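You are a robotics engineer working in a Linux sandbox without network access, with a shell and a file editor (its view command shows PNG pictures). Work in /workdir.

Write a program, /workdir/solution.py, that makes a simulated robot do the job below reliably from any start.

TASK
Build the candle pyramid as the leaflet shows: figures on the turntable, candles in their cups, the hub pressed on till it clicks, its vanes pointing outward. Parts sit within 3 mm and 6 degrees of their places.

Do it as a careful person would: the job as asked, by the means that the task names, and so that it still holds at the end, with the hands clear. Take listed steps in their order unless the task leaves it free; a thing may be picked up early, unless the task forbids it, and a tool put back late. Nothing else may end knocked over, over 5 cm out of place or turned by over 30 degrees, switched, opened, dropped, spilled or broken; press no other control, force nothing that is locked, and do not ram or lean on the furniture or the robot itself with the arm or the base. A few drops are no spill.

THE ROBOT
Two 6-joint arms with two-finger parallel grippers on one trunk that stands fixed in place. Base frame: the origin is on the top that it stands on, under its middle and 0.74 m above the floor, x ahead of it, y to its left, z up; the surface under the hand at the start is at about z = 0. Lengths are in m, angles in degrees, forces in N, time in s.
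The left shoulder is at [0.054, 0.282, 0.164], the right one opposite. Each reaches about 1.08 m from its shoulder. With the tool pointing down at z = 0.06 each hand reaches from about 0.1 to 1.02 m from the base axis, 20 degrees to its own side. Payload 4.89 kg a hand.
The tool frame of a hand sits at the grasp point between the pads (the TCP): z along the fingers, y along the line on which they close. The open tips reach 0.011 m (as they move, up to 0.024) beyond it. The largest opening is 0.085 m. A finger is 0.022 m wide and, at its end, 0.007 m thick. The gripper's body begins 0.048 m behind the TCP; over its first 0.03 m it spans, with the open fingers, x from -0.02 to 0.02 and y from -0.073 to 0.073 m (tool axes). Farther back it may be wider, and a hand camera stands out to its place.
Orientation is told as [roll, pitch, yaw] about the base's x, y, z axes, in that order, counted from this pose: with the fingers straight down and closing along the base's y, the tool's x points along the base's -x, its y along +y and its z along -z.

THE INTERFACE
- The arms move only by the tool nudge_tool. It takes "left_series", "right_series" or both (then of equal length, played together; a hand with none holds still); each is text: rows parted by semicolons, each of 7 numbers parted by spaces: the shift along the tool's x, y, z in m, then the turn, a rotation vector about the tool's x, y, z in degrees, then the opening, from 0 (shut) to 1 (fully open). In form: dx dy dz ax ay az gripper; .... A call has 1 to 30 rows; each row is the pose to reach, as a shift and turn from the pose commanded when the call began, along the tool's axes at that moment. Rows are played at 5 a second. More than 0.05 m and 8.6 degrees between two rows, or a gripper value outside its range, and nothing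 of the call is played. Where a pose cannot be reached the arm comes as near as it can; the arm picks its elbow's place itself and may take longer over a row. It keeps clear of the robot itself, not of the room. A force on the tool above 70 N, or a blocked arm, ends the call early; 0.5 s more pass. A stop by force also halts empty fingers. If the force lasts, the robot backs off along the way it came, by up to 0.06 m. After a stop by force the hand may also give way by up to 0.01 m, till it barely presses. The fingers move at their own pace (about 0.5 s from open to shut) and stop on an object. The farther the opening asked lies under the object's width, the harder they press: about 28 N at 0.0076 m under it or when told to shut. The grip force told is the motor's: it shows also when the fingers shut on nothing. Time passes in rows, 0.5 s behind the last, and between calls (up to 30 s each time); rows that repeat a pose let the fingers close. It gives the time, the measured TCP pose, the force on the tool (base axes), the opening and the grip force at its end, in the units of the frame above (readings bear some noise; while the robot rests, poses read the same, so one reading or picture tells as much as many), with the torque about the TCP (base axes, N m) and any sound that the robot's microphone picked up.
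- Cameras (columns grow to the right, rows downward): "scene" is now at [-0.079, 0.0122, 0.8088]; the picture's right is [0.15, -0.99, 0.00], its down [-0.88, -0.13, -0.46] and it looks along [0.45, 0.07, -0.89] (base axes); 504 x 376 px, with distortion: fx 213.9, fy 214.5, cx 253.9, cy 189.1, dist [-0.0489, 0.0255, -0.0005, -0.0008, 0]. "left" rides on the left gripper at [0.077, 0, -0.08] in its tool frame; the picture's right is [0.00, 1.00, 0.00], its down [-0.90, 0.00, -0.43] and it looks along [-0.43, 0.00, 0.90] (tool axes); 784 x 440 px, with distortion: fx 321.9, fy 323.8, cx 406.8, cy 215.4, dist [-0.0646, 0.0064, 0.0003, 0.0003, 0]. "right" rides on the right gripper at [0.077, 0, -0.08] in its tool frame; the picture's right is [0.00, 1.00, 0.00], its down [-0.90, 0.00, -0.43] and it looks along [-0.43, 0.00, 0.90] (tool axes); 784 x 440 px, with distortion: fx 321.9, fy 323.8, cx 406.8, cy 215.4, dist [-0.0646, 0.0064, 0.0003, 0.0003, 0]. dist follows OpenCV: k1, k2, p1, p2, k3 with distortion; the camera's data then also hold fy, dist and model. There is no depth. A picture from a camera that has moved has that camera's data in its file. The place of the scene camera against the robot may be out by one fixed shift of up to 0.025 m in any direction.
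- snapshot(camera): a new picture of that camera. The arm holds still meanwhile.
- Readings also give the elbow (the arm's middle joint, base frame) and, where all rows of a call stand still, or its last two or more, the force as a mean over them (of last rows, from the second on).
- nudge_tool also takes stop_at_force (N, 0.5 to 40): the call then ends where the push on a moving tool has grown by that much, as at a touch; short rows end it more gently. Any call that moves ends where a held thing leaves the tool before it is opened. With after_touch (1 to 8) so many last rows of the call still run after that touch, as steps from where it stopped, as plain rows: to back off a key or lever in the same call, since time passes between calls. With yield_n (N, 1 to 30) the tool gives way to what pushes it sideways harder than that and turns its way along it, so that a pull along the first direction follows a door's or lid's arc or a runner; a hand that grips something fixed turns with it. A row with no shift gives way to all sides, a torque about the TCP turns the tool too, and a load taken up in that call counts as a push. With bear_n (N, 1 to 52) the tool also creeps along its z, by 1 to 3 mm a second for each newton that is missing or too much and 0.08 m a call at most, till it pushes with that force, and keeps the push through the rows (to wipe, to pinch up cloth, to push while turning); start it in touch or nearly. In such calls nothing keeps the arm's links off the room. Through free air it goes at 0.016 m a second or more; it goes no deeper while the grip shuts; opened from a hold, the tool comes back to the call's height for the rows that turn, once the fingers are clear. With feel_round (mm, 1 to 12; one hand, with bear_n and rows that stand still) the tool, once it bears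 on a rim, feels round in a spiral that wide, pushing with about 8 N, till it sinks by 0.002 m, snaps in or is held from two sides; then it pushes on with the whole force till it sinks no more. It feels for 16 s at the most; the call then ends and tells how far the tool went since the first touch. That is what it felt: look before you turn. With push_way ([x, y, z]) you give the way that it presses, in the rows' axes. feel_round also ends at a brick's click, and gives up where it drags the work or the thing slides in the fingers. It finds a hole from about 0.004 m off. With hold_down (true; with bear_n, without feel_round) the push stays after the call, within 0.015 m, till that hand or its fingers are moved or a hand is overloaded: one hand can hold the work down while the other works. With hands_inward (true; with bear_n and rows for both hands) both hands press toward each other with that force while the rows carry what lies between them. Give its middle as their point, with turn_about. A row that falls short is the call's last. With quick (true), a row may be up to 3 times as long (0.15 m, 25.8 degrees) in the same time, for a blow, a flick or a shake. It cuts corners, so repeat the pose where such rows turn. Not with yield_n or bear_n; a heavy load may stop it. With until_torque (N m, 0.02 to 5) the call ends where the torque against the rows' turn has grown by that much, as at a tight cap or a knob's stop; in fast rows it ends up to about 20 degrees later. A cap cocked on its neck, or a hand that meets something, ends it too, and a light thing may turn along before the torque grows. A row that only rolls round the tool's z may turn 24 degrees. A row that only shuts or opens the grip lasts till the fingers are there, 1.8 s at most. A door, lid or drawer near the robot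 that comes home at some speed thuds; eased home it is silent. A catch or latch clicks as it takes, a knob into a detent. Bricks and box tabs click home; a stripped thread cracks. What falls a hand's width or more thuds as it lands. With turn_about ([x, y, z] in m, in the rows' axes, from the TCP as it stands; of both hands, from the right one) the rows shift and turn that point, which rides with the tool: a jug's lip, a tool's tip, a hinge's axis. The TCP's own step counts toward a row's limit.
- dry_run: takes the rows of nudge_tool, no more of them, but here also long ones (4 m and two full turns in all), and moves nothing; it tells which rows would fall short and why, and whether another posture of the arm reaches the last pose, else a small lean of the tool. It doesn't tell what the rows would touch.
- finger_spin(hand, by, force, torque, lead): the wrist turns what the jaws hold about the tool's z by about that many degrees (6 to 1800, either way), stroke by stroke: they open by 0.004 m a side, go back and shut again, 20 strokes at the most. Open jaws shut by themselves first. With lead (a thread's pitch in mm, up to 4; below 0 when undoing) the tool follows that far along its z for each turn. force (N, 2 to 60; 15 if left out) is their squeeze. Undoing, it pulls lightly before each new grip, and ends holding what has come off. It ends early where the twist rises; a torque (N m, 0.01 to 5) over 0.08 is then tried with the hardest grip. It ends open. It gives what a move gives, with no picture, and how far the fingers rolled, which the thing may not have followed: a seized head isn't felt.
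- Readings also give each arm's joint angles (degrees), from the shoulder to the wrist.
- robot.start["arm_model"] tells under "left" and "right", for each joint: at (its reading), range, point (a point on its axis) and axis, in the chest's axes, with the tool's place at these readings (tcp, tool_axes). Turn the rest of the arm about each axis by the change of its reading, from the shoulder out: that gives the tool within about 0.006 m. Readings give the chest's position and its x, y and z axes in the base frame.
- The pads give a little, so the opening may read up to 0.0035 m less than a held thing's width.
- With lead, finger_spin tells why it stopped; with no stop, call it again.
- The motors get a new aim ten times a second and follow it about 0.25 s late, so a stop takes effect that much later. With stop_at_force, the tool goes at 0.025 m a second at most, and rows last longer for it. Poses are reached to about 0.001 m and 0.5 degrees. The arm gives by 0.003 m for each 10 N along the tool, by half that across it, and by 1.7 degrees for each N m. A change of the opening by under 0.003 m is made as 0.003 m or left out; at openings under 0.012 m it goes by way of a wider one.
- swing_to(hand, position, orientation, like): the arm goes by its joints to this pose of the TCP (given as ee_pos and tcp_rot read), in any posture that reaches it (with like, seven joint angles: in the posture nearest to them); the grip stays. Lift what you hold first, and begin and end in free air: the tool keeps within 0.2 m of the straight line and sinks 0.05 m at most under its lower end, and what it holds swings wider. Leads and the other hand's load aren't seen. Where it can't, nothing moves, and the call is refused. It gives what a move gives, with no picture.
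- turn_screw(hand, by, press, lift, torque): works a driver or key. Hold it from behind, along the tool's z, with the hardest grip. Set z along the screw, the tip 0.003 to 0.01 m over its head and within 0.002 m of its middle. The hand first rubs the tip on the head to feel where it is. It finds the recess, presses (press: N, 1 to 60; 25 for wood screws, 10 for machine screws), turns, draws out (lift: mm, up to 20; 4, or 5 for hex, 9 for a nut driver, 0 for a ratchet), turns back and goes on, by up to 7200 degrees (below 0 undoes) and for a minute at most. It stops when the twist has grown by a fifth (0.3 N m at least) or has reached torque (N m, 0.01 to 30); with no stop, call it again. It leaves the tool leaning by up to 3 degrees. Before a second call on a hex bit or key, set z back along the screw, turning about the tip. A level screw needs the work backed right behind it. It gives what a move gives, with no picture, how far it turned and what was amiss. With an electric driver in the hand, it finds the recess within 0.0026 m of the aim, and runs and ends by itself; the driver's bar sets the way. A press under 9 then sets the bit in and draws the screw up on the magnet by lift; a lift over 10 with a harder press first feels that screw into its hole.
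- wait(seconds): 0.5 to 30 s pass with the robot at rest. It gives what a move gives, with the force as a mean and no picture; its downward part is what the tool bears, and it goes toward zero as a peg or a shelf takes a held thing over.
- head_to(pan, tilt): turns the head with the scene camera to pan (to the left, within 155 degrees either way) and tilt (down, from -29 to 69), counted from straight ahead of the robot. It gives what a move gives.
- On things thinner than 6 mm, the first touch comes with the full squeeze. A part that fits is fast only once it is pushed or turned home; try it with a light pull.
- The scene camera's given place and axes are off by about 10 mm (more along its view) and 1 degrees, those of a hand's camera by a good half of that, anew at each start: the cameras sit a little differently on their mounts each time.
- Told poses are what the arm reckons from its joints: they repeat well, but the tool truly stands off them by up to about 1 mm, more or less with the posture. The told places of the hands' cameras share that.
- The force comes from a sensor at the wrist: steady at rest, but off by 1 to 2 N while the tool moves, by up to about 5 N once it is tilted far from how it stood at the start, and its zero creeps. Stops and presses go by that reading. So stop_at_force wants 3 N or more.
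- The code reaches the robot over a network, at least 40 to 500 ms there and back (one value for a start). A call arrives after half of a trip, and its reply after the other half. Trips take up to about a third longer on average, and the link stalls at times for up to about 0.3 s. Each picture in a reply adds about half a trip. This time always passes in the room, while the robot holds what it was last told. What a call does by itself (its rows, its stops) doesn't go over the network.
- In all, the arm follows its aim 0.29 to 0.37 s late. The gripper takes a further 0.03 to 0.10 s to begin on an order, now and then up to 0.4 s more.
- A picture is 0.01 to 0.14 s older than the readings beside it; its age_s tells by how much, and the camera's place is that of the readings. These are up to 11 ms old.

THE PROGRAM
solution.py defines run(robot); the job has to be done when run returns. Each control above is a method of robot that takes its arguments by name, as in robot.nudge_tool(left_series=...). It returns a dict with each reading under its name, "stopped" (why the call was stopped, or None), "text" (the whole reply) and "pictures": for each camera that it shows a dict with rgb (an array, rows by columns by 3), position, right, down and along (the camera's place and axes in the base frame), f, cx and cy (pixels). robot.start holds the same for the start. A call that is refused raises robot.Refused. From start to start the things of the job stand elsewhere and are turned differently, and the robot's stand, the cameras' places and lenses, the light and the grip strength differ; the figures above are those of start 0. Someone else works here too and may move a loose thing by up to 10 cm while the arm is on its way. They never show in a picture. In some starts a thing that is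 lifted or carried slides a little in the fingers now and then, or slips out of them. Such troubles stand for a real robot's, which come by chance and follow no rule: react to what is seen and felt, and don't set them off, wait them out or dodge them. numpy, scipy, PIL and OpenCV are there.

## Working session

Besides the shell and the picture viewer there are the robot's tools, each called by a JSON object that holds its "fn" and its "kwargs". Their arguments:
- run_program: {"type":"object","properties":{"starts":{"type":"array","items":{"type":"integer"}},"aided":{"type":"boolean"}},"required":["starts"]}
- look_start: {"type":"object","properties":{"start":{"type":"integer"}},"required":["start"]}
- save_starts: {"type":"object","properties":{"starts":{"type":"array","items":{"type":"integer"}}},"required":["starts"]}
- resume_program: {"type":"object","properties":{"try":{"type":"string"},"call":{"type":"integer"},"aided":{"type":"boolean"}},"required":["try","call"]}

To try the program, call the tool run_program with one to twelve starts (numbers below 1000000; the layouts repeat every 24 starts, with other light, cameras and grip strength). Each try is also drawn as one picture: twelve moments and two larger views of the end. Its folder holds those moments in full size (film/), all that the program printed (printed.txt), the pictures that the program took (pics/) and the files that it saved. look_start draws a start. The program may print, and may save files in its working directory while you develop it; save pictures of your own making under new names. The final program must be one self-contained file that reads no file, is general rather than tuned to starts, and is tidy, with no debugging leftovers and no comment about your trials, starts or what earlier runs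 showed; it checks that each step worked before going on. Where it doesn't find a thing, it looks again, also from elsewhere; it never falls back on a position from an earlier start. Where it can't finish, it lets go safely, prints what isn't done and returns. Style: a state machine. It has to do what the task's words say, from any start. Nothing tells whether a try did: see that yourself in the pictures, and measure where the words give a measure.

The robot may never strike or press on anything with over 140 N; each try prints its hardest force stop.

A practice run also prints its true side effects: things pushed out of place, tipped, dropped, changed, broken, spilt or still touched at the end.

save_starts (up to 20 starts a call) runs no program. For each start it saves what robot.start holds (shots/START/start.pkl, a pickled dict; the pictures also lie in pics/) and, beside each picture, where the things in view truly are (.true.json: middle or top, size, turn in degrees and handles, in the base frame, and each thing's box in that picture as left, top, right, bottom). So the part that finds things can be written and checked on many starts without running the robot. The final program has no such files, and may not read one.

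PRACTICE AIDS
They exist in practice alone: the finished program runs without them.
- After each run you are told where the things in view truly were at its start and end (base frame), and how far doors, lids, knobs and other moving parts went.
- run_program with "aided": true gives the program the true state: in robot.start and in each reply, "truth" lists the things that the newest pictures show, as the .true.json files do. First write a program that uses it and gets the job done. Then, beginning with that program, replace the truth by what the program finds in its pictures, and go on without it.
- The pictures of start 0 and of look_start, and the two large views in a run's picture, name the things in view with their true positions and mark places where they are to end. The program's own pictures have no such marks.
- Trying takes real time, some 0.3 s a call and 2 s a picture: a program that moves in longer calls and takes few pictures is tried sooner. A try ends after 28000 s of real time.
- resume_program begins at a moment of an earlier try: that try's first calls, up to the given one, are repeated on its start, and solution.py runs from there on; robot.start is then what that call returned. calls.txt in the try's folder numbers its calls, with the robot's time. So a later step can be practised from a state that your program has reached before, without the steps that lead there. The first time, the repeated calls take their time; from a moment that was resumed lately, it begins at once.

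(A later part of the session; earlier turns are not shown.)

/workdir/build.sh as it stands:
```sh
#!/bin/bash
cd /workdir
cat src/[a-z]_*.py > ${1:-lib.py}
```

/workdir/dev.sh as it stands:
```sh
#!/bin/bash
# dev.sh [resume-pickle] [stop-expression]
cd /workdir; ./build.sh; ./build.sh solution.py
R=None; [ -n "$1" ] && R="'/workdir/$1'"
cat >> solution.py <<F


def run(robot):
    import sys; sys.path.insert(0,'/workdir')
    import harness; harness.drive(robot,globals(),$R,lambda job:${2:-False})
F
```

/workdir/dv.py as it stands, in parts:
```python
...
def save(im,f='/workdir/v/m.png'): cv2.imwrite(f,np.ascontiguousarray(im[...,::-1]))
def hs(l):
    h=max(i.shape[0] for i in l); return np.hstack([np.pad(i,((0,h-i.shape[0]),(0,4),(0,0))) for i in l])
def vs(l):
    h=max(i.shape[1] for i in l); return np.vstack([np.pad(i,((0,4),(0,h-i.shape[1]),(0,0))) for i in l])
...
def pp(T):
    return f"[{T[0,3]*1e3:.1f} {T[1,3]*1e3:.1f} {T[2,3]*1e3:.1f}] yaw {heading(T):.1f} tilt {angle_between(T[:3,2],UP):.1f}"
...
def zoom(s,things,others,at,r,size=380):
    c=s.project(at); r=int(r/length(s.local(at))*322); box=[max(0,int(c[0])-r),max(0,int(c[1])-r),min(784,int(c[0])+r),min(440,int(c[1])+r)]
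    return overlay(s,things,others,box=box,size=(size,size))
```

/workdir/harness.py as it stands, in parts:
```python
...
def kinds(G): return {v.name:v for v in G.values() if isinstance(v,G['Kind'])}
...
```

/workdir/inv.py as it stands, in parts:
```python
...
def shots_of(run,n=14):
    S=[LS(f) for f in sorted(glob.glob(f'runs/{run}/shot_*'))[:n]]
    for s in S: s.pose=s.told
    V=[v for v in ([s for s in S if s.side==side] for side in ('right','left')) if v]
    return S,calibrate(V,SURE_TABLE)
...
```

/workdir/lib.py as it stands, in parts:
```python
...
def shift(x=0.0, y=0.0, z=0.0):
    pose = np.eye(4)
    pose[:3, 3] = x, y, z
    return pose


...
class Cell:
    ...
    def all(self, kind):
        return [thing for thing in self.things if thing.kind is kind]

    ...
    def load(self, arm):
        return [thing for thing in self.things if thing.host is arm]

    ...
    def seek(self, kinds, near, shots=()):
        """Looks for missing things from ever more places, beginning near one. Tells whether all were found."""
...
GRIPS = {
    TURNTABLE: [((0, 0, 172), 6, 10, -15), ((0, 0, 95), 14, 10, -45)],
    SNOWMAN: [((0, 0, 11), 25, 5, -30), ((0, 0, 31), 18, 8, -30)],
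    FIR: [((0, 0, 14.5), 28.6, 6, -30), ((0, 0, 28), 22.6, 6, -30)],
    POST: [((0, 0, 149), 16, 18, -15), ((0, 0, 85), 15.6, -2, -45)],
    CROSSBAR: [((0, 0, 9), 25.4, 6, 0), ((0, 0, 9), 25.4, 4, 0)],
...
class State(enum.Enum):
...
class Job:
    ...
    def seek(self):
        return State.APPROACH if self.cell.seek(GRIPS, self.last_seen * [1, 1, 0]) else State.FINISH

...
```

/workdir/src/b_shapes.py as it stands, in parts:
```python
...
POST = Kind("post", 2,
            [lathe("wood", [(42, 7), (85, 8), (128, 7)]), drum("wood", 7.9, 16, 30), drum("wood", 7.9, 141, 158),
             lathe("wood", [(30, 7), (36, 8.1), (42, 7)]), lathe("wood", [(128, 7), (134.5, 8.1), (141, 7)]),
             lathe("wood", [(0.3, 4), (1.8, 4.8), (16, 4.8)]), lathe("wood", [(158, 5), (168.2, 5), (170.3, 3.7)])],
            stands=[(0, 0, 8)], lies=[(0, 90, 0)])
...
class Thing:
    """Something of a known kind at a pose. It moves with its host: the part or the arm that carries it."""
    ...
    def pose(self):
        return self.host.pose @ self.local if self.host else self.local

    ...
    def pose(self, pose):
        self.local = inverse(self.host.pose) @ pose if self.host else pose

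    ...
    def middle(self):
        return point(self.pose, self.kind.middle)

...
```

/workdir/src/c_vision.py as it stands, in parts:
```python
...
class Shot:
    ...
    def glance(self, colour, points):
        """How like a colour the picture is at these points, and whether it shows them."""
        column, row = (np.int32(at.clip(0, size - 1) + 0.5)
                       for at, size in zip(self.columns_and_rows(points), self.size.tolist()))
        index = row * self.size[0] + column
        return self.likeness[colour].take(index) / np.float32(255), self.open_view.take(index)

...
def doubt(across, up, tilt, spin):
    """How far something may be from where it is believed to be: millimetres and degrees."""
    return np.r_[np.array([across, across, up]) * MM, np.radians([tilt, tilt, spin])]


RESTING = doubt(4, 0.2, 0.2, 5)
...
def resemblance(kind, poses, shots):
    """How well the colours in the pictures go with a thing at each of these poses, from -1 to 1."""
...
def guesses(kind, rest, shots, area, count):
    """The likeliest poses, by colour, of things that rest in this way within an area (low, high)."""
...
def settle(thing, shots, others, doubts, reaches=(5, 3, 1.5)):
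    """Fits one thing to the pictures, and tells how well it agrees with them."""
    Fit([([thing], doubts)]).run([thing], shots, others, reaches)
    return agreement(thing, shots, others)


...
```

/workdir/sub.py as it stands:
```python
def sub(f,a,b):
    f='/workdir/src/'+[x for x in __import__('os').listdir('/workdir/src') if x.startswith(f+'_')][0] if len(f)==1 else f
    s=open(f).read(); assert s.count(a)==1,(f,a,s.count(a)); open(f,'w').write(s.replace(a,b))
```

```bash
cd /workdir && cat > t7.py <<'E'
from inv import *
K=harness.kinds(vars(lib)); R=[]
for st,xy in ((34,(.366,.295)),(35,(.366,.381))):
    S,B=shots_of(f'020_start{st}'); W,A=pickle.load(open(f'v/world{st%24}.pkl','rb')); W=[Thing(K[n],p) for n,p in W]
    g=Thing(POST,shift(*xy,.008)); print(settle(g,S,W,RESTING),pp(g.pose),resemblance(POST,g.pose[None],S),settle(g,S,W,doubt(4,.2,3,1)),pp(g.pose))
    print([tuple(round(float(v[0]),2) for v in s.glance('wood',g.middle[None])) for s in S])
    R.append(hs([zoom(s,[g],W,g.middle,.1,220) for s in S[7:14]]))
save(vs(R))
E
python t7.py
```

```text
0.7975213836487244 [368.1 294.6 8.0] yaw -1.8 tilt 0.2 [0.2065] 0.7942598429952774 [367.9 293.4 8.0] yaw -1.8 tilt 0.7
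[(0.96, 1.0), (0.99, 0.0), (0.82, 1.0), (0.91, 1.0), (0.94, 1.0), (0.92, 0.0), (0.88, 1.0), (0.93, 1.0), (0.99, 1.0), (0.02, 0.0), (0.02, 0.0), (0.95, 1.0), (0.02, 0.0), (0.01, 0.0)]Traceback (most recent call last):
  File "/workdir/t7.py", line 7, in <module>
    R.append(hs([zoom(s,[g],W,g.middle,.1,220) for s in S[7:14]]))
                 ~~~~^^^^^^^^^^^^^^^^^^^^^^^^^
  File "/workdir/dv.py", line 73, in zoom
    return overlay(s,things,others,box=box,size=(size,size))
  File "/workdir/dv.py", line 31, in overlay
    im=cv2.resize(rgb[box[1]:box[3],box[0]:box[2]],None,fx=scale,fy=scale,interpolation=cv2.INTER_CUBIC)
cv2.error: OpenCV(4.12.0) /io/opencv/modules/imgproc/src/resize.cpp:4211: error: (-215:Assertion failed) inv_scale_x > 0 in function 'resize'
```

```bash
cd /workdir && python - <<'E'
from sub import sub
sub('c','((True, 2), (False, 2), (True, 10))','((True, 2), (False, 2), (True, 8), (False, 16))')
sub('c','''def guesses(kind, rest, shots, area, count):
    """The likeliest poses, by colour, of things that rest in this way within an area (low, high)."""''','''def guesses(kind, rest, shots, area, count, others=()):
    """The likeliest poses, by colour, of things that rest in this way within an area (low, high)."""''') if 0 else 0
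sub('c','''        if scores.max() < 0.15:''','''        if scores.max() < 0.1:''')
E
./build.sh; export OMP_NUM_THREADS=1; (python inv.py 020_start34 > v/o1.txt 2>&1 & python inv.py 020_start35 > v/o2.txt 2>&1; wait); cat v/o1.txt v/o2.txt
```

```text
020_start34 28s 290 MB leafle 0.87|turnta 0.88|hub 0.96|candle 0.89|post 0.81|long r 0.97|vane r 0.86|block 0.98|crossb 0.95|fir 0.91|snowma 0.73|vane 0.83
020_start35 25s 288 MB leafle 0.87|turnta 0.90|hub 0.96|candle 0.85|post 0.78|long r 0.94|vane r 0.89|block 0.90|crossb 0.85|fir 0.84|snowma 0.73|vane 0.84
```

```bash
cd /workdir && python - <<'E'
from sub import sub
sub('j','''        return State.APPROACH if self.cell.seek(GRIPS, self.last_seen * [1, 1, 0]) else State.FINISH
''','''        self.cell.seek(GRIPS, self.last_seen * [1, 1, 0])
        return State.APPROACH if self.cell.loose(self.step.kind) else State.FINISH
''')
sub('j','''        loose = [thing for thing in cell.all(self.step.kind) if not thing.host]
        for self.part in sorted(loose, key''','''        for self.part in sorted(cell.loose(self.step.kind), key''')
sub('g','''    def riders(self, host):''','''    def loose(self, kind):
        return [thing for thing in self.all(kind) if not thing.host]

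    def riders(self, host):''')
E
rm -rf runs/020*/pics runs/020_start2[468]; ./dev.sh "" "job.state.name in('CHOOSE','RECOVER')"
```

```text
(no output)
```

{"fn": "run_program", "kwargs": {"starts": [24,26,28,36,37,38,39,40], "aided": true}}

```text
start 24: the program ran to its end; ended at 87 s after 50 calls; force stops 0; side effects: none; picture: runs/021_start24/film.png
truly, at the start (base frame, m): pyramid base middle [0.281, 0.045, 0.017], turned 10.0 degrees; turntable middle [0.26, 0.225, 0.108], turned -90.0 degrees; turned fir middle [0.176, 0.497, 0.028], turned 179.0 degrees; snowman middle [0.236, 0.323, 0.023], turned -175.0 degrees; turned post middle [0.391, 0.431, 0.093], turned -74.0 degrees; turned post middle [0.403, 0.387, 0.093], turned -74.0 degrees; small candle middle [0.415, 0.343, 0.044], turned -74.0 degrees; small candle middle [0.428, 0.298, 0.044], turned -74.0 degrees; small candle middle [0.44, 0.254, 0.044], turned -74.0 degrees; small candle middle [0.452, 0.21, 0.044], turned -74.0 degrees; crossbar middle [0.353, -0.367, 0.006], turned -53.0 degrees; fan vane middle [0.256, -0.165, 0.018], turned -28.0 degrees; fan vane middle [0.228, -0.22, 0.018], turned -28.0 degrees; fan vane middle [0.199, -0.275, 0.018], turned -28.0 degrees; fan vane middle [0.542, -0.095, 0.018], turned -22.0 degrees; fan vane middle [0.519, -0.152, 0.018], turned -22.0 degrees
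truly, at the end (base frame, m): pyramid base middle [0.281, 0.045, 0.017], turned 10.0 degrees; turntable middle [0.26, 0.225, 0.108], turned -90.0 degrees; turned fir middle [0.176, 0.497, 0.028], turned 179.0 degrees; snowman middle [0.236, 0.323, 0.023], turned -175.0 degrees; turned post middle [0.391, 0.431, 0.093], turned -74.0 degrees; turned post middle [0.403, 0.387, 0.093], turned -74.0 degrees; small candle middle [0.415, 0.343, 0.044], turned -74.0 degrees; small candle middle [0.428, 0.298, 0.044], turned -74.0 degrees; small candle middle [0.44, 0.254, 0.044], turned -74.0 degrees; small candle middle [0.452, 0.21, 0.044], turned -74.0 degrees; crossbar middle [0.353, -0.367, 0.006], turned -53.0 degrees; fan vane middle [0.256, -0.165, 0.018], turned -28.0 degrees; fan vane middle [0.228, -0.22, 0.018], turned -28.0 degrees; fan vane middle [0.199, -0.275, 0.018], turned -28.0 degrees; fan vane middle [0.542, -0.095, 0.018], turned -22.0 degrees; fan vane middle [0.519, -0.152, 0.018], turned -22.0 degrees
done 0 calls 50 real 172 cpu 34

start 26: the program ran to its end; ended at 79 s after 50 calls; force stops 0; side effects: none; picture: runs/021_start26/film.png
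truly, at the start (base frame, m): pyramid base middle [0.372, 0.018, 0.017], turned -90.0 degrees; turntable middle [0.053, 0.127, 0.093], turned -106.0 degrees; turned fir middle [0.579, 0.402, 0.028], turned 117.0 degrees; turned post middle [0.379, 0.454, 0.093], turned -86.0 degrees; turned post middle [0.382, 0.408, 0.093], turned -86.0 degrees; small candle middle [0.385, 0.362, 0.044], turned -86.0 degrees; small candle middle [0.388, 0.316, 0.044], turned -86.0 degrees; small candle middle [0.392, 0.27, 0.044], turned -86.0 degrees; small candle middle [0.395, 0.224, 0.044], turned -86.0 degrees; crossbar middle [0.436, -0.386, 0.006], turned 38.0 degrees; fan vane middle [0.182, -0.079, 0.018], turned 7.0 degrees; fan vane middle [0.198, -0.202, 0.018], turned 7.0 degrees; fan vane middle [0.462, -0.144, 0.018], turned -1.0 degrees; fan vane middle [0.461, -0.206, 0.018], turned -1.0 degrees; fan vane middle [0.46, -0.267, 0.018], turned -1.0 degrees; fan hub middle [0.261, -0.298, 0.012], turned -5.0 degrees
truly, at the end (base frame, m): pyramid base middle [0.372, 0.018, 0.017], turned -90.0 degrees; turntable middle [0.053, 0.127, 0.093], turned -106.0 degrees; turned fir middle [0.579, 0.402, 0.028], turned 117.0 degrees; snowman middle [0.234, 0.344, 0.023], turned 82.0 degrees; turned post middle [0.379, 0.454, 0.093], turned -86.0 degrees; turned post middle [0.382, 0.408, 0.093], turned -86.0 degrees; small candle middle [0.385, 0.362, 0.044], turned -86.0 degrees; small candle middle [0.388, 0.316, 0.044], turned -86.0 degrees; small candle middle [0.392, 0.27, 0.044], turned -86.0 degrees; small candle middle [0.395, 0.224, 0.044], turned -86.0 degrees; crossbar middle [0.436, -0.386, 0.006], turned 38.0 degrees; fan vane middle [0.182, -0.079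, 0.018], turned 7.0 degrees; fan vane middle [0.19, -0.141, 0.018], turned 7.0 degrees; fan vane middle [0.198, -0.202, 0.018], turned 7.0 degrees; fan vane middle [0.462, -0.144, 0.018], turned -1.0 degrees; fan vane middle [0.461, -0.206, 0.018], turned -1.0 degrees
done 0 calls 50 real 175 cpu 36

start 28: the program ran to its end; ended at 76 s after 50 calls; force stops 0; side effects: none; picture: runs/021_start28/film.png
truly, at the start (base frame, m): pyramid base middle [0.305, -0.067, 0.017], turned -83.0 degrees; turntable middle [0.105, 0.2, 0.093], turned -89.0 degrees; turned fir middle [0.187, 0.074, 0.028], turned -74.0 degrees; snowman middle [0.129, 0.028, 0.023], turned 176.0 degrees; turned post middle [0.296, 0.338, 0.093], turned -82.0 degrees; turned post middle [0.303, 0.293, 0.093], turned -82.0 degrees; small candle middle [0.309, 0.247, 0.044], turned -82.0 degrees; small candle middle [0.316, 0.202, 0.044], turned -82.0 degrees; small candle middle [0.322, 0.156, 0.044], turned -82.0 degrees; small candle middle [0.329, 0.11, 0.044], turned -82.0 degrees; crossbar middle [0.376, -0.502, 0.006], turned -62.0 degrees; fan vane middle [0.121, -0.184, 0.018], turned 18.0 degrees; fan vane middle [0.14, -0.243, 0.018], turned 18.0 degrees; fan vane middle [0.16, -0.302, 0.018], turned 18.0 degrees; fan vane middle [0.42, -0.25, 0.018], turned -1.0 degrees; fan vane middle [0.42, -0.312, 0.018], turned -1.0 degrees
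truly, at the end (base frame, m): pyramid base middle [0.305, -0.067, 0.017], turned -83.0 degrees; turntable middle [0.105, 0.2, 0.093], turned -89.0 degrees; turned fir middle [0.187, 0.074, 0.028], turned -74.0 degrees; snowman middle [0.129, 0.028, 0.023], turned 176.0 degrees; turned post middle [0.296, 0.338, 0.093], turned -82.0 degrees; turned post middle [0.303, 0.293, 0.093], turned -82.0 degrees; small candle middle [0.309, 0.247, 0.044], turned -82.0 degrees; small candle middle [0.316, 0.202, 0.044], turned -82.0 degrees; small candle middle [0.322, 0.156, 0.044], turned -82.0 degrees; small candle middle [0.329, 0.11, 0.044], turned -82.0 degrees; crossbar middle [0.376, -0.502, 0.006], turned -62.0 degrees; fan vane middle [0.121, -0.184, 0.018], turned 18.0 degrees; fan vane middle [0.14, -0.243, 0.018], turned 18.0 degrees; fan vane middle [0.16, -0.302, 0.018], turned 18.0 degrees; fan vane middle [0.42, -0.25, 0.018], turned -1.0 degrees; fan vane middle [0.42, -0.312, 0.018], turned -1.0 degrees
done 0 calls 50 real 188 cpu 50

start 36: the program ran to its end; ended at 80 s after 50 calls; force stops 0; side effects: none; picture: runs/021_start36/film.png
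truly, at the start (base frame, m): pyramid base middle [0.302, -0.059, 0.017], turned -100.0 degrees; turntable middle [0.22, 0.142, 0.108], turned -123.0 degrees; turned fir middle [0.31, 0.263, 0.028], turned 8.0 degrees; snowman middle [0.268, 0.416, 0.023], turned -83.0 degrees; turned post middle [0.408, 0.338, 0.093], turned -91.0 degrees; turned post middle [0.407, 0.292, 0.093], turned -91.0 degrees; small candle middle [0.406, 0.246, 0.044], turned -91.0 degrees; small candle middle [0.405, 0.2, 0.044], turned -91.0 degrees; small candle middle [0.405, 0.154, 0.044], turned -91.0 degrees; small candle middle [0.404, 0.108, 0.044], turned -91.0 degrees; crossbar middle [0.221, -0.475, 0.006], turned -39.0 degrees; fan vane middle [0.292, -0.21, 0.018], turned 1.0 degrees; fan vane middle [0.294, -0.272, 0.018], turned 2.0 degrees; fan vane middle [0.296, -0.334, 0.018], turned 2.0 degrees; fan vane middle [0.456, -0.261, 0.018], turned 16.0 degrees; fan vane middle [0.474, -0.32, 0.018], turned 16.0 degrees
truly, at the end (base frame, m): pyramid base middle [0.302, -0.059, 0.017], turned -100.0 degrees; turntable middle [0.22, 0.142, 0.108], turned -123.0 degrees; turned fir middle [0.31, 0.263, 0.028], turned 8.0 degrees; snowman middle [0.268, 0.416, 0.023], turned -83.0 degrees; turned post middle [0.408, 0.338, 0.093], turned -91.0 degrees; turned post middle [0.407, 0.292, 0.093], turned -91.0 degrees; small candle middle [0.406, 0.246, 0.044], turned -91.0 degrees; small candle middle [0.405, 0.2, 0.044], turned -91.0 degrees; small candle middle [0.405, 0.154, 0.044], turned -91.0 degrees; small candle middle [0.404, 0.108, 0.044], turned -91.0 degrees; crossbar middle [0.221, -0.475, 0.006], turned -39.0 degrees; fan vane middle [0.292, -0.21, 0.018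], turned 1.0 degrees; fan vane middle [0.294, -0.272, 0.018], turned 2.0 degrees; fan vane middle [0.296, -0.334, 0.018], turned 2.0 degrees; fan vane middle [0.456, -0.261, 0.018], turned 16.0 degrees; fan vane middle [0.474, -0.32, 0.018], turned 16.0 degrees
done 0 calls 50 real 169 cpu 40

start 37: the program ran to its end; ended at 84 s after 41 calls; force stops 0; side effects: none; picture: runs/021_start37/film.png
truly, at the start (base frame, m): pyramid base middle [0.335, 0.022, 0.017], turned -85.0 degrees; turntable middle [0.051, 0.18, 0.093], turned -97.0 degrees; turned fir middle [0.461, 0.169, 0.028], turned -164.0 degrees; turned post middle [0.38, 0.412, 0.093], turned -97.0 degrees; turned post middle [0.374, 0.367, 0.093], turned -97.0 degrees; small candle middle [0.369, 0.321, 0.044], turned -97.0 degrees; small candle middle [0.363, 0.275, 0.044], turned -97.0 degrees; small candle middle [0.358, 0.23, 0.044], turned -97.0 degrees; small candle middle [0.352, 0.184, 0.044], turned -97.0 degrees; crossbar middle [0.457, -0.317, 0.006], turned -1.0 degrees; fan vane middle [0.29, -0.122, 0.018], turned 0.0 degrees; fan vane middle [0.29, -0.184, 0.018], turned 0.0 degrees; fan vane middle [0.29, -0.247, 0.018], turned 0.0 degrees; fan vane middle [0.475, -0.12, 0.018], turned 1.0 degrees; fan vane middle [0.477, -0.182, 0.018], turned 1.0 degrees; fan vane middle [0.479, -0.244, 0.018], turned 2.0 degrees
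truly, at the end (base frame, m): pyramid base middle [0.335, 0.022, 0.017], turned -85.0 degrees; turntable middle [0.051, 0.18, 0.093], turned -97.0 degrees; turned fir middle [0.461, 0.169, 0.028], turned -164.0 degrees; snowman middle [0.166, 0.335, 0.023], turned 124.0 degrees; turned post middle [0.38, 0.412, 0.093], turned -97.0 degrees; turned post middle [0.374, 0.367, 0.093], turned -97.0 degrees; small candle middle [0.369, 0.321, 0.044], turned -97.0 degrees; small candle middle [0.363, 0.275, 0.044], turned -97.0 degrees; small candle middle [0.358, 0.23, 0.044], turned -97.0 degrees; small candle middle [0.352, 0.184, 0.044], turned -97.0 degrees; crossbar middle [0.457, -0.317, 0.006], turned -1.0 degrees; fan vane middle [0.29, -0.122, 0.018], turned 0.0 degrees; fan vane middle [0.29, -0.184, 0.018], turned 0.0 degrees; fan vane middle [0.29, -0.247, 0.018], turned 0.0 degrees; fan vane middle [0.475, -0.12, 0.018], turned 1.0 degrees; fan vane middle [0.477, -0.182, 0.018], turned 1.0 degrees
done 0 calls 41 real 204 cpu 60

start 38: the program ran to its end; ended at 91 s after 50 calls; force stops 0; side effects: none; picture: runs/021_start38/film.png
truly, at the start (base frame, m): pyramid base middle [0.262, 0.016, 0.017], turned 90.0 degrees; turntable middle [0.167, 0.24, 0.093], turned 48.0 degrees; turned fir middle [0.44, 0.277, 0.028], turned -141.0 degrees; snowman middle [0.464, 0.505, 0.023], turned -137.0 degrees; turned post middle [0.35, 0.423, 0.093], turned -85.0 degrees; turned post middle [0.354, 0.378, 0.093], turned -85.0 degrees; small candle middle [0.357, 0.332, 0.044], turned -85.0 degrees; small candle middle [0.361, 0.286, 0.044], turned -85.0 degrees; small candle middle [0.365, 0.24, 0.044], turned -85.0 degrees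; small candle middle [0.368, 0.194, 0.044], turned -85.0 degrees; crossbar middle [0.596, -0.328, 0.006], turned 92.0 degrees; fan vane middle [0.285, -0.14, 0.018], turned -6.0 degrees; fan vane middle [0.279, -0.201, 0.018], turned -6.0 degrees; fan vane middle [0.272, -0.263, 0.018], turned -6.0 degrees; fan vane middle [0.488, -0.051, 0.018], turned -15.0 degrees; fan vane middle [0.473, -0.111, 0.018], turned -15.0 degrees
truly, at the end (base frame, m): pyramid base middle [0.262, 0.016, 0.017], turned 90.0 degrees; turntable middle [0.167, 0.24, 0.093], turned 48.0 degrees; turned fir middle [0.44, 0.277, 0.028], turned -141.0 degrees; snowman middle [0.464, 0.505, 0.023], turned -137.0 degrees; turned post middle [0.35, 0.423, 0.093], turned -85.0 degrees; turned post middle [0.354, 0.378, 0.093], turned -85.0 degrees; small candle middle [0.357, 0.332, 0.044], turned -85.0 degrees; small candle middle [0.361, 0.286, 0.044], turned -85.0 degrees; small candle middle [0.365, 0.24, 0.044], turned -85.0 degrees; small candle middle [0.368, 0.194, 0.044], turned -85.0 degrees; crossbar middle [0.596, -0.328, 0.006], turned 92.0 degrees; fan vane middle [0.285, -0.14, 0.018], turned -6.0 degrees; fan vane middle [0.279, -0.201, 0.018], turned -6.0 degrees; fan vane middle [0.272, -0.263, 0.018], turned -6.0 degrees; fan vane middle [0.488, -0.051, 0.018], turned -15.0 degrees; fan vane middle [0.473, -0.111, 0.018], turned -15.0 degrees
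done 0 calls 50 real 178 cpu 33

start 39: the program ran to its end; ended at 84 s after 50 calls; force stops 0; side effects: none; picture: runs/021_start39/film.png
truly, at the start (base frame, m): pyramid base middle [0.291, -0.067, 0.017], turned 97.0 degrees; turntable middle [0.274, 0.176, 0.108], turned -105.0 degrees; turned fir middle [0.447, 0.131, 0.028], turned 21.0 degrees; snowman middle [0.127, 0.05, 0.023], turned 35.0 degrees; turned post middle [0.385, 0.315, 0.093], turned -90.0 degrees; turned post middle [0.385, 0.269, 0.093], turned -90.0 degrees; small candle middle [0.385, 0.223, 0.044], turned -90.0 degrees; small candle middle [0.385, 0.177, 0.044], turned -90.0 degrees; small candle middle [0.385, 0.131, 0.044], turned -90.0 degrees; small candle middle [0.385, 0.085, 0.044], turned -90.0 degrees; crossbar middle [0.203, -0.538, 0.006], turned 177.0 degrees; fan vane middle [0.289, -0.238, 0.018], turned -17.0 degrees; fan vane middle [0.271, -0.298, 0.018], turned -17.0 degrees; fan vane middle [0.253, -0.357, 0.018], turned -17.0 degrees; fan vane middle [0.525, -0.166, 0.018], turned 12.0 degrees; fan vane middle [0.538, -0.227, 0.018], turned 12.0 degrees
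truly, at the end (base frame, m): pyramid base middle [0.291, -0.067, 0.017], turned 97.0 degrees; turntable middle [0.274, 0.176, 0.108], turned -105.0 degrees; turned fir middle [0.447, 0.131, 0.028], turned 21.0 degrees; snowman middle [0.127, 0.05, 0.023], turned 35.0 degrees; turned post middle [0.385, 0.315, 0.093], turned -90.0 degrees; turned post middle [0.385, 0.269, 0.093], turned -90.0 degrees; small candle middle [0.385, 0.223, 0.044], turned -90.0 degrees; small candle middle [0.385, 0.177, 0.044], turned -90.0 degrees; small candle middle [0.385, 0.131, 0.044], turned -90.0 degrees; small candle middle [0.385, 0.085, 0.044], turned -90.0 degrees; crossbar middle [0.203, -0.538, 0.006], turned 177.0 degrees; fan vane middle [0.289, -0.238, 0.018], turned -17.0 degrees; fan vane middle [0.271, -0.298, 0.018], turned -17.0 degrees; fan vane middle [0.253, -0.357, 0.018], turned -17.0 degrees; fan vane middle [0.525, -0.166, 0.018], turned 12.0 degrees; fan vane middle [0.538, -0.227, 0.018], turned 12.0 degrees
done 0 calls 50 real 176 cpu 35

start 40: the program ran to its end; ended at 88 s after 50 calls; force stops 0; side effects: none; picture: runs/021_start40/film.png
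truly, at the start (base frame, m): pyramid base middle [0.39, 0.048, 0.017], turned -86.0 degrees; turntable middle [0.229, 0.369, 0.093], turned -23.0 degrees; turned fir middle [0.308, 0.445, 0.028], turned -106.0 degrees; snowman middle [0.13, 0.149, 0.023], turned 116.0 degrees; turned post middle [0.396, 0.429, 0.093], turned -83.0 degrees; turned post middle [0.402, 0.383, 0.093], turned -83.0 degrees; small candle middle [0.408, 0.338, 0.044], turned -83.0 degrees; small candle middle [0.414, 0.292, 0.044], turned -83.0 degrees; small candle middle [0.42, 0.246, 0.044], turned -83.0 degrees; small candle middle [0.426, 0.201, 0.044], turned -83.0 degrees; crossbar middle [0.476, -0.401, 0.006], turned 52.0 degrees; fan vane middle [0.216, -0.091, 0.018], turned -1.0 degrees; fan vane middle [0.215, -0.153, 0.018], turned -1.0 degrees; fan vane middle [0.215, -0.215, 0.018], turned -1.0 degrees; fan vane middle [0.411, -0.107, 0.018], turned 18.0 degrees; fan vane middle [0.43, -0.166, 0.018], turned 18.0 degrees
truly, at the end (base frame, m): pyramid base middle [0.39, 0.048, 0.017], turned -86.0 degrees; turntable middle [0.229, 0.369, 0.093], turned -23.0 degrees; turned fir middle [0.308, 0.445, 0.028], turned -106.0 degrees; snowman middle [0.13, 0.149, 0.023], turned 116.0 degrees; turned post middle [0.396, 0.429, 0.093], turned -83.0 degrees; turned post middle [0.402, 0.383, 0.093], turned -83.0 degrees; small candle middle [0.408, 0.338, 0.044], turned -83.0 degrees; small candle middle [0.414, 0.292, 0.044], turned -83.0 degrees; small candle middle [0.42, 0.246, 0.044], turned -83.0 degrees; small candle middle [0.426, 0.201, 0.044], turned -83.0 degrees; crossbar middle [0.476, -0.401, 0.006], turned 52.0 degrees; fan vane middle [0.216, -0.091,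 0.018], turned -1.0 degrees; fan vane middle [0.215, -0.153, 0.018], turned -1.0 degrees; fan vane middle [0.215, -0.215, 0.018], turned -1.0 degrees; fan vane middle [0.411, -0.107, 0.018], turned 18.0 degrees; fan vane middle [0.43, -0.166, 0.018], turned 18.0 degrees
done 0 calls 50 real 164 cpu 29
```

{"fn": "run_program", "kwargs": {"starts": [41,42,43,44,45,46,47], "aided": true}}

```text
start 41: the program ran to its end; ended at 291 s after 91 calls; force stops 0; side effects: none; picture: runs/022_start41/film.png
truly, at the start (base frame, m): pyramid base middle [0.379, -0.029, 0.017], turned -89.0 degrees; turntable middle [0.103, 0.188, 0.093], turned -130.0 degrees; turned fir middle [0.323, 0.283, 0.028], turned 163.0 degrees; snowman middle [0.345, 0.34, 0.023], turned 35.0 degrees; turned post middle [0.434, 0.338, 0.093], turned -85.0 degrees; turned post middle [0.439, 0.292, 0.093], turned -85.0 degrees; small candle middle [0.443, 0.247, 0.044], turned -85.0 degrees; small candle middle [0.447, 0.201, 0.044], turned -85.0 degrees; small candle middle [0.451, 0.155, 0.044], turned -85.0 degrees; small candle middle [0.455, 0.109, 0.044], turned -85.0 degrees; crossbar middle [0.435, -0.494, 0.006], turned 88.0 degrees; fan vane middle [0.135, -0.146, 0.018], turned 29.0 degrees; fan vane middle [0.166, -0.2, 0.018], turned 29.0 degrees; fan vane middle [0.196, -0.254, 0.018], turned 29.0 degrees; fan vane middle [0.449, -0.208, 0.018], turned 32.0 degrees; fan vane middle [0.483, -0.261, 0.018], turned 32.0 degrees
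truly, at the end (base frame, m): pyramid base middle [0.379, -0.029, 0.017], turned -89.0 degrees; turntable middle [0.103, 0.188, 0.093], turned -130.0 degrees; turned fir middle [0.323, 0.283, 0.028], turned 163.0 degrees; turned post middle [0.434, 0.338, 0.093], turned -85.0 degrees; turned post middle [0.439, 0.292, 0.093], turned -85.0 degrees; small candle middle [0.443, 0.247, 0.044], turned -85.0 degrees; small candle middle [0.447, 0.201, 0.044], turned -85.0 degrees; small candle middle [0.451, 0.155, 0.044], turned -85.0 degrees; small candle middle [0.455, 0.109, 0.044], turned -85.0 degrees; crossbar middle [0.435, -0.494, 0.006], turned 88.0 degrees; fan vane middle [0.135, -0.146, 0.018], turned 29.0 degrees; fan vane middle [0.166, -0.2, 0.018], turned 29.0 degrees; fan vane middle [0.196, -0.254, 0.018], turned 29.0 degrees; fan vane middle [0.449, -0.208, 0.018], turned 32.0 degrees; fan vane middle [0.483, -0.261, 0.018], turned 32.0 degrees; fan vane middle [0.516, -0.313, 0.018], turned 33.0 degrees
done 0 calls 91 real 363 cpu 145

start 42: the program ran to its end; ended at 75 s after 50 calls; force stops 0; side effects: none; picture: runs/022_start42/film.png
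truly, at the start (base frame, m): pyramid base middle [0.253, -0.05, 0.017], turned 93.0 degrees; turntable middle [0.264, 0.235, 0.1], turned -21.0 degrees; turned fir middle [0.159, 0.269, 0.028], turned -158.0 degrees; snowman middle [0.195, 0.375, 0.023], turned -57.0 degrees; turned post middle [0.464, 0.338, 0.093], turned -102.0 degrees; turned post middle [0.455, 0.293, 0.093], turned -102.0 degrees; small candle middle [0.445, 0.248, 0.044], turned -102.0 degrees; small candle middle [0.436, 0.203, 0.044], turned -102.0 degrees; small candle middle [0.427, 0.158, 0.044], turned -102.0 degrees; small candle middle [0.418, 0.113, 0.044], turned -102.0 degrees; crossbar middle [0.347, -0.479, 0.006], turned -115.0 degrees; fan vane middle [0.286, -0.2, 0.018], turned 0.0 degrees; fan vane middle [0.286, -0.262, 0.018], turned 0.0 degrees; fan vane middle [0.287, -0.325, 0.018], turned 1.0 degrees; fan vane middle [0.542, -0.186, 0.018], turned 1.0 degrees; fan vane middle [0.543, -0.248, 0.018], turned 1.0 degrees
truly, at the end (base frame, m): pyramid base middle [0.253, -0.05, 0.017], turned 93.0 degrees; turntable middle [0.264, 0.235, 0.1], turned -21.0 degrees; turned fir middle [0.159, 0.269, 0.028], turned -158.0 degrees; snowman middle [0.195, 0.375, 0.023], turned -57.0 degrees; turned post middle [0.464, 0.338, 0.093], turned -102.0 degrees; turned post middle [0.455, 0.293, 0.093], turned -102.0 degrees; small candle middle [0.445, 0.248, 0.044], turned -102.0 degrees; small candle middle [0.436, 0.203, 0.044], turned -102.0 degrees; small candle middle [0.427, 0.158, 0.044], turned -102.0 degrees; small candle middle [0.418, 0.113, 0.044], turned -102.0 degrees; crossbar middle [0.347, -0.479, 0.006], turned -115.0 degrees; fan vane middle [0.286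, -0.2, 0.018], turned 0.0 degrees; fan vane middle [0.286, -0.262, 0.018], turned 0.0 degrees; fan vane middle [0.287, -0.325, 0.018], turned 1.0 degrees; fan vane middle [0.542, -0.186, 0.018], turned 1.0 degrees; fan vane middle [0.543, -0.248, 0.018], turned 1.0 degrees
done 0 calls 50 real 134 cpu 28

start 43: the program ran to its end; ended at 81 s after 51 calls; force stops 0; side effects: none; picture: runs/022_start43/film.png
truly, at the start (base frame, m): pyramid base middle [0.226, -0.013, 0.017], turned 2.0 degrees; turntable middle [0.198, 0.288, 0.1], turned 167.0 degrees; snowman middle [0.415, 0.419, 0.023], turned 55.0 degrees; turned post middle [0.439, 0.319, 0.093], turned -102.0 degrees; turned post middle [0.429, 0.274, 0.093], turned -102.0 degrees; small candle middle [0.42, 0.229, 0.044], turned -102.0 degrees; small candle middle [0.411, 0.184, 0.044], turned -102.0 degrees; small candle middle [0.401, 0.139, 0.044], turned -102.0 degrees; small candle middle [0.392, 0.094, 0.044], turned -102.0 degrees; crossbar middle [0.487, -0.372, 0.006], turned 174.0 degrees; fan vane middle [0.301, -0.202, 0.018], turned -4.0 degrees; fan vane middle [0.297, -0.264, 0.018], turned -4.0 degrees; fan vane middle [0.293, -0.326, 0.018], turned -4.0 degrees; fan vane middle [0.481, -0.143, 0.018], turned -9.0 degrees; fan vane middle [0.472, -0.205, 0.018], turned -9.0 degrees; fan vane middle [0.463, -0.266, 0.018], turned -8.0 degrees
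truly, at the end (base frame, m): pyramid base middle [0.226, -0.013, 0.017], turned 2.0 degrees; turntable middle [0.198, 0.288, 0.1], turned 167.0 degrees; turned fir middle [0.176, 0.4, 0.028], turned 179.0 degrees; snowman middle [0.415, 0.419, 0.023], turned 55.0 degrees; turned post middle [0.439, 0.319, 0.093], turned -102.0 degrees; turned post middle [0.429, 0.274, 0.093], turned -102.0 degrees; small candle middle [0.42, 0.229, 0.044], turned -102.0 degrees; small candle middle [0.411, 0.184, 0.044], turned -102.0 degrees; small candle middle [0.401, 0.139, 0.044], turned -102.0 degrees; small candle middle [0.392, 0.094, 0.044], turned -102.0 degrees; crossbar middle [0.487, -0.372, 0.006], turned 174.0 degrees; fan vane middle [0.301, -0.202, 0.018], turned -4.0 degrees; fan vane middle [0.297, -0.264, 0.018], turned -4.0 degrees; fan vane middle [0.293, -0.326, 0.018], turned -4.0 degrees; fan vane middle [0.481, -0.143, 0.018], turned -9.0 degrees; fan vane middle [0.472, -0.205, 0.018], turned -9.0 degrees
done 0 calls 51 real 135 cpu 29

start 44: the program ran to its end; ended at 76 s after 50 calls; force stops 0; side effects: none; picture: runs/022_start44/film.png
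truly, at the start (base frame, m): pyramid base middle [0.204, -0.082, 0.017], turned -91.0 degrees; turntable middle [0.085, 0.175, 0.1], turned -18.0 degrees; snowman middle [0.179, 0.108, 0.023], turned 88.0 degrees; turned post middle [0.463, 0.267, 0.093], turned -101.0 degrees; turned post middle [0.454, 0.222, 0.093], turned -101.0 degrees; small candle middle [0.446, 0.177, 0.044], turned -101.0 degrees; small candle middle [0.437, 0.132, 0.044], turned -101.0 degrees; small candle middle [0.428, 0.086, 0.044], turned -101.0 degrees; small candle middle [0.42, 0.041, 0.044], turned -101.0 degrees; crossbar middle [0.314, -0.546, 0.006], turned -3.0 degrees; fan vane middle [0.252, -0.235, 0.018], turned -12.0 degrees; fan vane middle [0.239, -0.296, 0.018], turned -12.0 degrees; fan vane middle [0.226, -0.357, 0.018], turned -12.0 degrees; fan vane middle [0.438, -0.236, 0.018], turned 12.0 degrees; fan vane middle [0.451, -0.296, 0.018], turned 12.0 degrees; fan vane middle [0.464, -0.357, 0.018], turned 12.0 degrees
truly, at the end (base frame, m): pyramid base middle [0.204, -0.082, 0.017], turned -91.0 degrees; turntable middle [0.085, 0.175, 0.1], turned -18.0 degrees; turned fir middle [0.209, 0.419, 0.028], turned 38.0 degrees; snowman middle [0.179, 0.108, 0.023], turned 88.0 degrees; turned post middle [0.463, 0.267, 0.093], turned -101.0 degrees; turned post middle [0.454, 0.222, 0.093], turned -101.0 degrees; small candle middle [0.446, 0.177, 0.044], turned -101.0 degrees; small candle middle [0.437, 0.132, 0.044], turned -101.0 degrees; small candle middle [0.428, 0.086, 0.044], turned -101.0 degrees; small candle middle [0.42, 0.041, 0.044], turned -101.0 degrees; crossbar middle [0.314, -0.546, 0.006], turned -3.0 degrees; fan vane middle [0.252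, -0.235, 0.018], turned -12.0 degrees; fan vane middle [0.239, -0.296, 0.018], turned -12.0 degrees; fan vane middle [0.226, -0.357, 0.018], turned -12.0 degrees; fan vane middle [0.438, -0.236, 0.018], turned 12.0 degrees; fan vane middle [0.451, -0.296, 0.018], turned 12.0 degrees
done 0 calls 50 real 136 cpu 33

start 45: the program ran to its end; ended at 93 s after 50 calls; force stops 0; side effects: none; picture: runs/022_start45/film.png
truly, at the start (base frame, m): pyramid base middle [0.266, -0.006, 0.017], turned -104.0 degrees; turntable middle [0.045, 0.162, 0.1], turned -162.0 degrees; turned fir middle [0.244, 0.315, 0.028], turned -180.0 degrees; snowman middle [0.115, 0.047, 0.023], turned -3.0 degrees; turned post middle [0.362, 0.402, 0.093], turned -81.0 degrees; turned post middle [0.369, 0.356, 0.093], turned -81.0 degrees; small candle middle [0.376, 0.311, 0.044], turned -81.0 degrees; small candle middle [0.383, 0.265, 0.044], turned -81.0 degrees; small candle middle [0.39, 0.22, 0.044], turned -81.0 degrees; small candle middle [0.397, 0.174, 0.044], turned -81.0 degrees; crossbar middle [0.481, -0.426, 0.006], turned 19.0 degrees; fan vane middle [0.204, -0.174, 0.018], turned -1.0 degrees; fan vane middle [0.203, -0.236, 0.018], turned -1.0 degrees; fan vane middle [0.202, -0.298, 0.018], turned -1.0 degrees; fan vane middle [0.456, -0.175, 0.018], turned -10.0 degrees; fan vane middle [0.446, -0.236, 0.018], turned -10.0 degrees
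truly, at the end (base frame, m): pyramid base middle [0.266, -0.006, 0.017], turned -104.0 degrees; turntable middle [0.045, 0.162, 0.1], turned -162.0 degrees; turned fir middle [0.244, 0.315, 0.028], turned -180.0 degrees; snowman middle [0.115, 0.047, 0.023], turned -3.0 degrees; turned post middle [0.362, 0.402, 0.093], turned -81.0 degrees; turned post middle [0.369, 0.356, 0.093], turned -81.0 degrees; small candle middle [0.376, 0.311, 0.044], turned -81.0 degrees; small candle middle [0.383, 0.265, 0.044], turned -81.0 degrees; small candle middle [0.39, 0.22, 0.044], turned -81.0 degrees; small candle middle [0.397, 0.174, 0.044], turned -81.0 degrees; crossbar middle [0.481, -0.426, 0.006], turned 19.0 degrees; fan vane middle [0.204, -0.174, 0.018], turned -1.0 degrees; fan vane middle [0.203, -0.236, 0.018], turned -1.0 degrees; fan vane middle [0.202, -0.298, 0.018], turned -1.0 degrees; fan vane middle [0.456, -0.175, 0.018], turned -10.0 degrees; fan vane middle [0.446, -0.236, 0.018], turned -10.0 degrees
done 0 calls 50 real 150 cpu 29

start 46: the program ran to its end; ended at 97 s after 50 calls; force stops 0; side effects: none; picture: runs/022_start46/film.png
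truly, at the start (base frame, m): pyramid base middle [0.379, 0.008, 0.017], turned 179.0 degrees; turntable middle [0.141, 0.054, 0.108], turned -70.0 degrees; turned fir middle [0.258, 0.288, 0.028], turned -68.0 degrees; snowman middle [0.25, 0.378, 0.023], turned -140.0 degrees; turned post middle [0.359, 0.372, 0.093], turned -80.0 degrees; turned post middle [0.366, 0.327, 0.093], turned -80.0 degrees; small candle middle [0.374, 0.282, 0.044], turned -80.0 degrees; small candle middle [0.382, 0.236, 0.044], turned -80.0 degrees; small candle middle [0.389, 0.191, 0.044], turned -80.0 degrees; small candle middle [0.397, 0.146, 0.044], turned -80.0 degrees; crossbar middle [0.538, -0.417, 0.006], turned 101.0 degrees; fan vane middle [0.228, -0.132, 0.018], turned 5.0 degrees; fan vane middle [0.233, -0.194, 0.018], turned 5.0 degrees; fan vane middle [0.239, -0.256, 0.018], turned 5.0 degrees; fan vane middle [0.441, -0.205, 0.018], turned -18.0 degrees; fan vane middle [0.422, -0.264, 0.018], turned -18.0 degrees
truly, at the end (base frame, m): pyramid base middle [0.379, 0.008, 0.017], turned 179.0 degrees; turntable middle [0.141, 0.054, 0.108], turned -70.0 degrees; turned fir middle [0.258, 0.288, 0.028], turned -68.0 degrees; snowman middle [0.25, 0.378, 0.023], turned -140.0 degrees; turned post middle [0.359, 0.372, 0.093], turned -80.0 degrees; turned post middle [0.366, 0.327, 0.093], turned -80.0 degrees; small candle middle [0.374, 0.282, 0.044], turned -80.0 degrees; small candle middle [0.382, 0.236, 0.044], turned -80.0 degrees; small candle middle [0.389, 0.191, 0.044], turned -80.0 degrees; small candle middle [0.397, 0.146, 0.044], turned -80.0 degrees; crossbar middle [0.538, -0.417, 0.006], turned 101.0 degrees; fan vane middle [0.228, -0.132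, 0.018], turned 5.0 degrees; fan vane middle [0.233, -0.194, 0.018], turned 5.0 degrees; fan vane middle [0.239, -0.256, 0.018], turned 5.0 degrees; fan vane middle [0.441, -0.205, 0.018], turned -18.0 degrees; fan vane middle [0.422, -0.264, 0.018], turned -18.0 degrees
done 0 calls 50 real 146 cpu 33

start 47: the program ran to its end; ended at 80 s after 50 calls; force stops 0; side effects: none; picture: runs/022_start47/film.png
truly, at the start (base frame, m): pyramid base middle [0.275, 0.085, 0.017], turned -88.0 degrees; turntable middle [0.033, 0.151, 0.1], turned 162.0 degrees; snowman middle [0.253, 0.454, 0.023], turned 52.0 degrees; turned post middle [0.334, 0.455, 0.093], turned -83.0 degrees; turned post middle [0.34, 0.41, 0.093], turned -83.0 degrees; small candle middle [0.346, 0.364, 0.044], turned -83.0 degrees; small candle middle [0.351, 0.318, 0.044], turned -83.0 degrees; small candle middle [0.357, 0.273, 0.044], turned -83.0 degrees; small candle middle [0.363, 0.227, 0.044], turned -83.0 degrees; crossbar middle [0.356, -0.339, 0.006], turned -158.0 degrees; fan vane middle [0.244, -0.057, 0.018], turned 1.0 degrees; fan vane middle [0.245, -0.119, 0.018], turned 1.0 degrees; fan vane middle [0.246, -0.181, 0.018], turned 1.0 degrees; fan vane middle [0.396, -0.109, 0.018], turned 36.0 degrees; fan vane middle [0.433, -0.159, 0.018], turned 36.0 degrees; fan vane middle [0.47, -0.209, 0.018], turned 36.0 degrees
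truly, at the end (base frame, m): pyramid base middle [0.275, 0.085, 0.017], turned -88.0 degrees; turntable middle [0.033, 0.151, 0.1], turned 162.0 degrees; turned fir middle [0.199, 0.358, 0.028], turned 157.0 degrees; snowman middle [0.253, 0.454, 0.023], turned 52.0 degrees; turned post middle [0.334, 0.455, 0.093], turned -83.0 degrees; turned post middle [0.34, 0.41, 0.093], turned -83.0 degrees; small candle middle [0.346, 0.364, 0.044], turned -83.0 degrees; small candle middle [0.351, 0.318, 0.044], turned -83.0 degrees; small candle middle [0.357, 0.273, 0.044], turned -83.0 degrees; small candle middle [0.363, 0.227, 0.044], turned -83.0 degrees; crossbar middle [0.356, -0.339, 0.006], turned -158.0 degrees; fan vane middle [0.244, -0.057, 0.018], turned 1.0 degrees; fan vane middle [0.245, -0.119, 0.018], turned 1.0 degrees; fan vane middle [0.246, -0.181, 0.018], turned 1.0 degrees; fan vane middle [0.396, -0.109, 0.018], turned 36.0 degrees; fan vane middle [0.433, -0.159, 0.018], turned 36.0 degrees
done 0 calls 50 real 147 cpu 34
```

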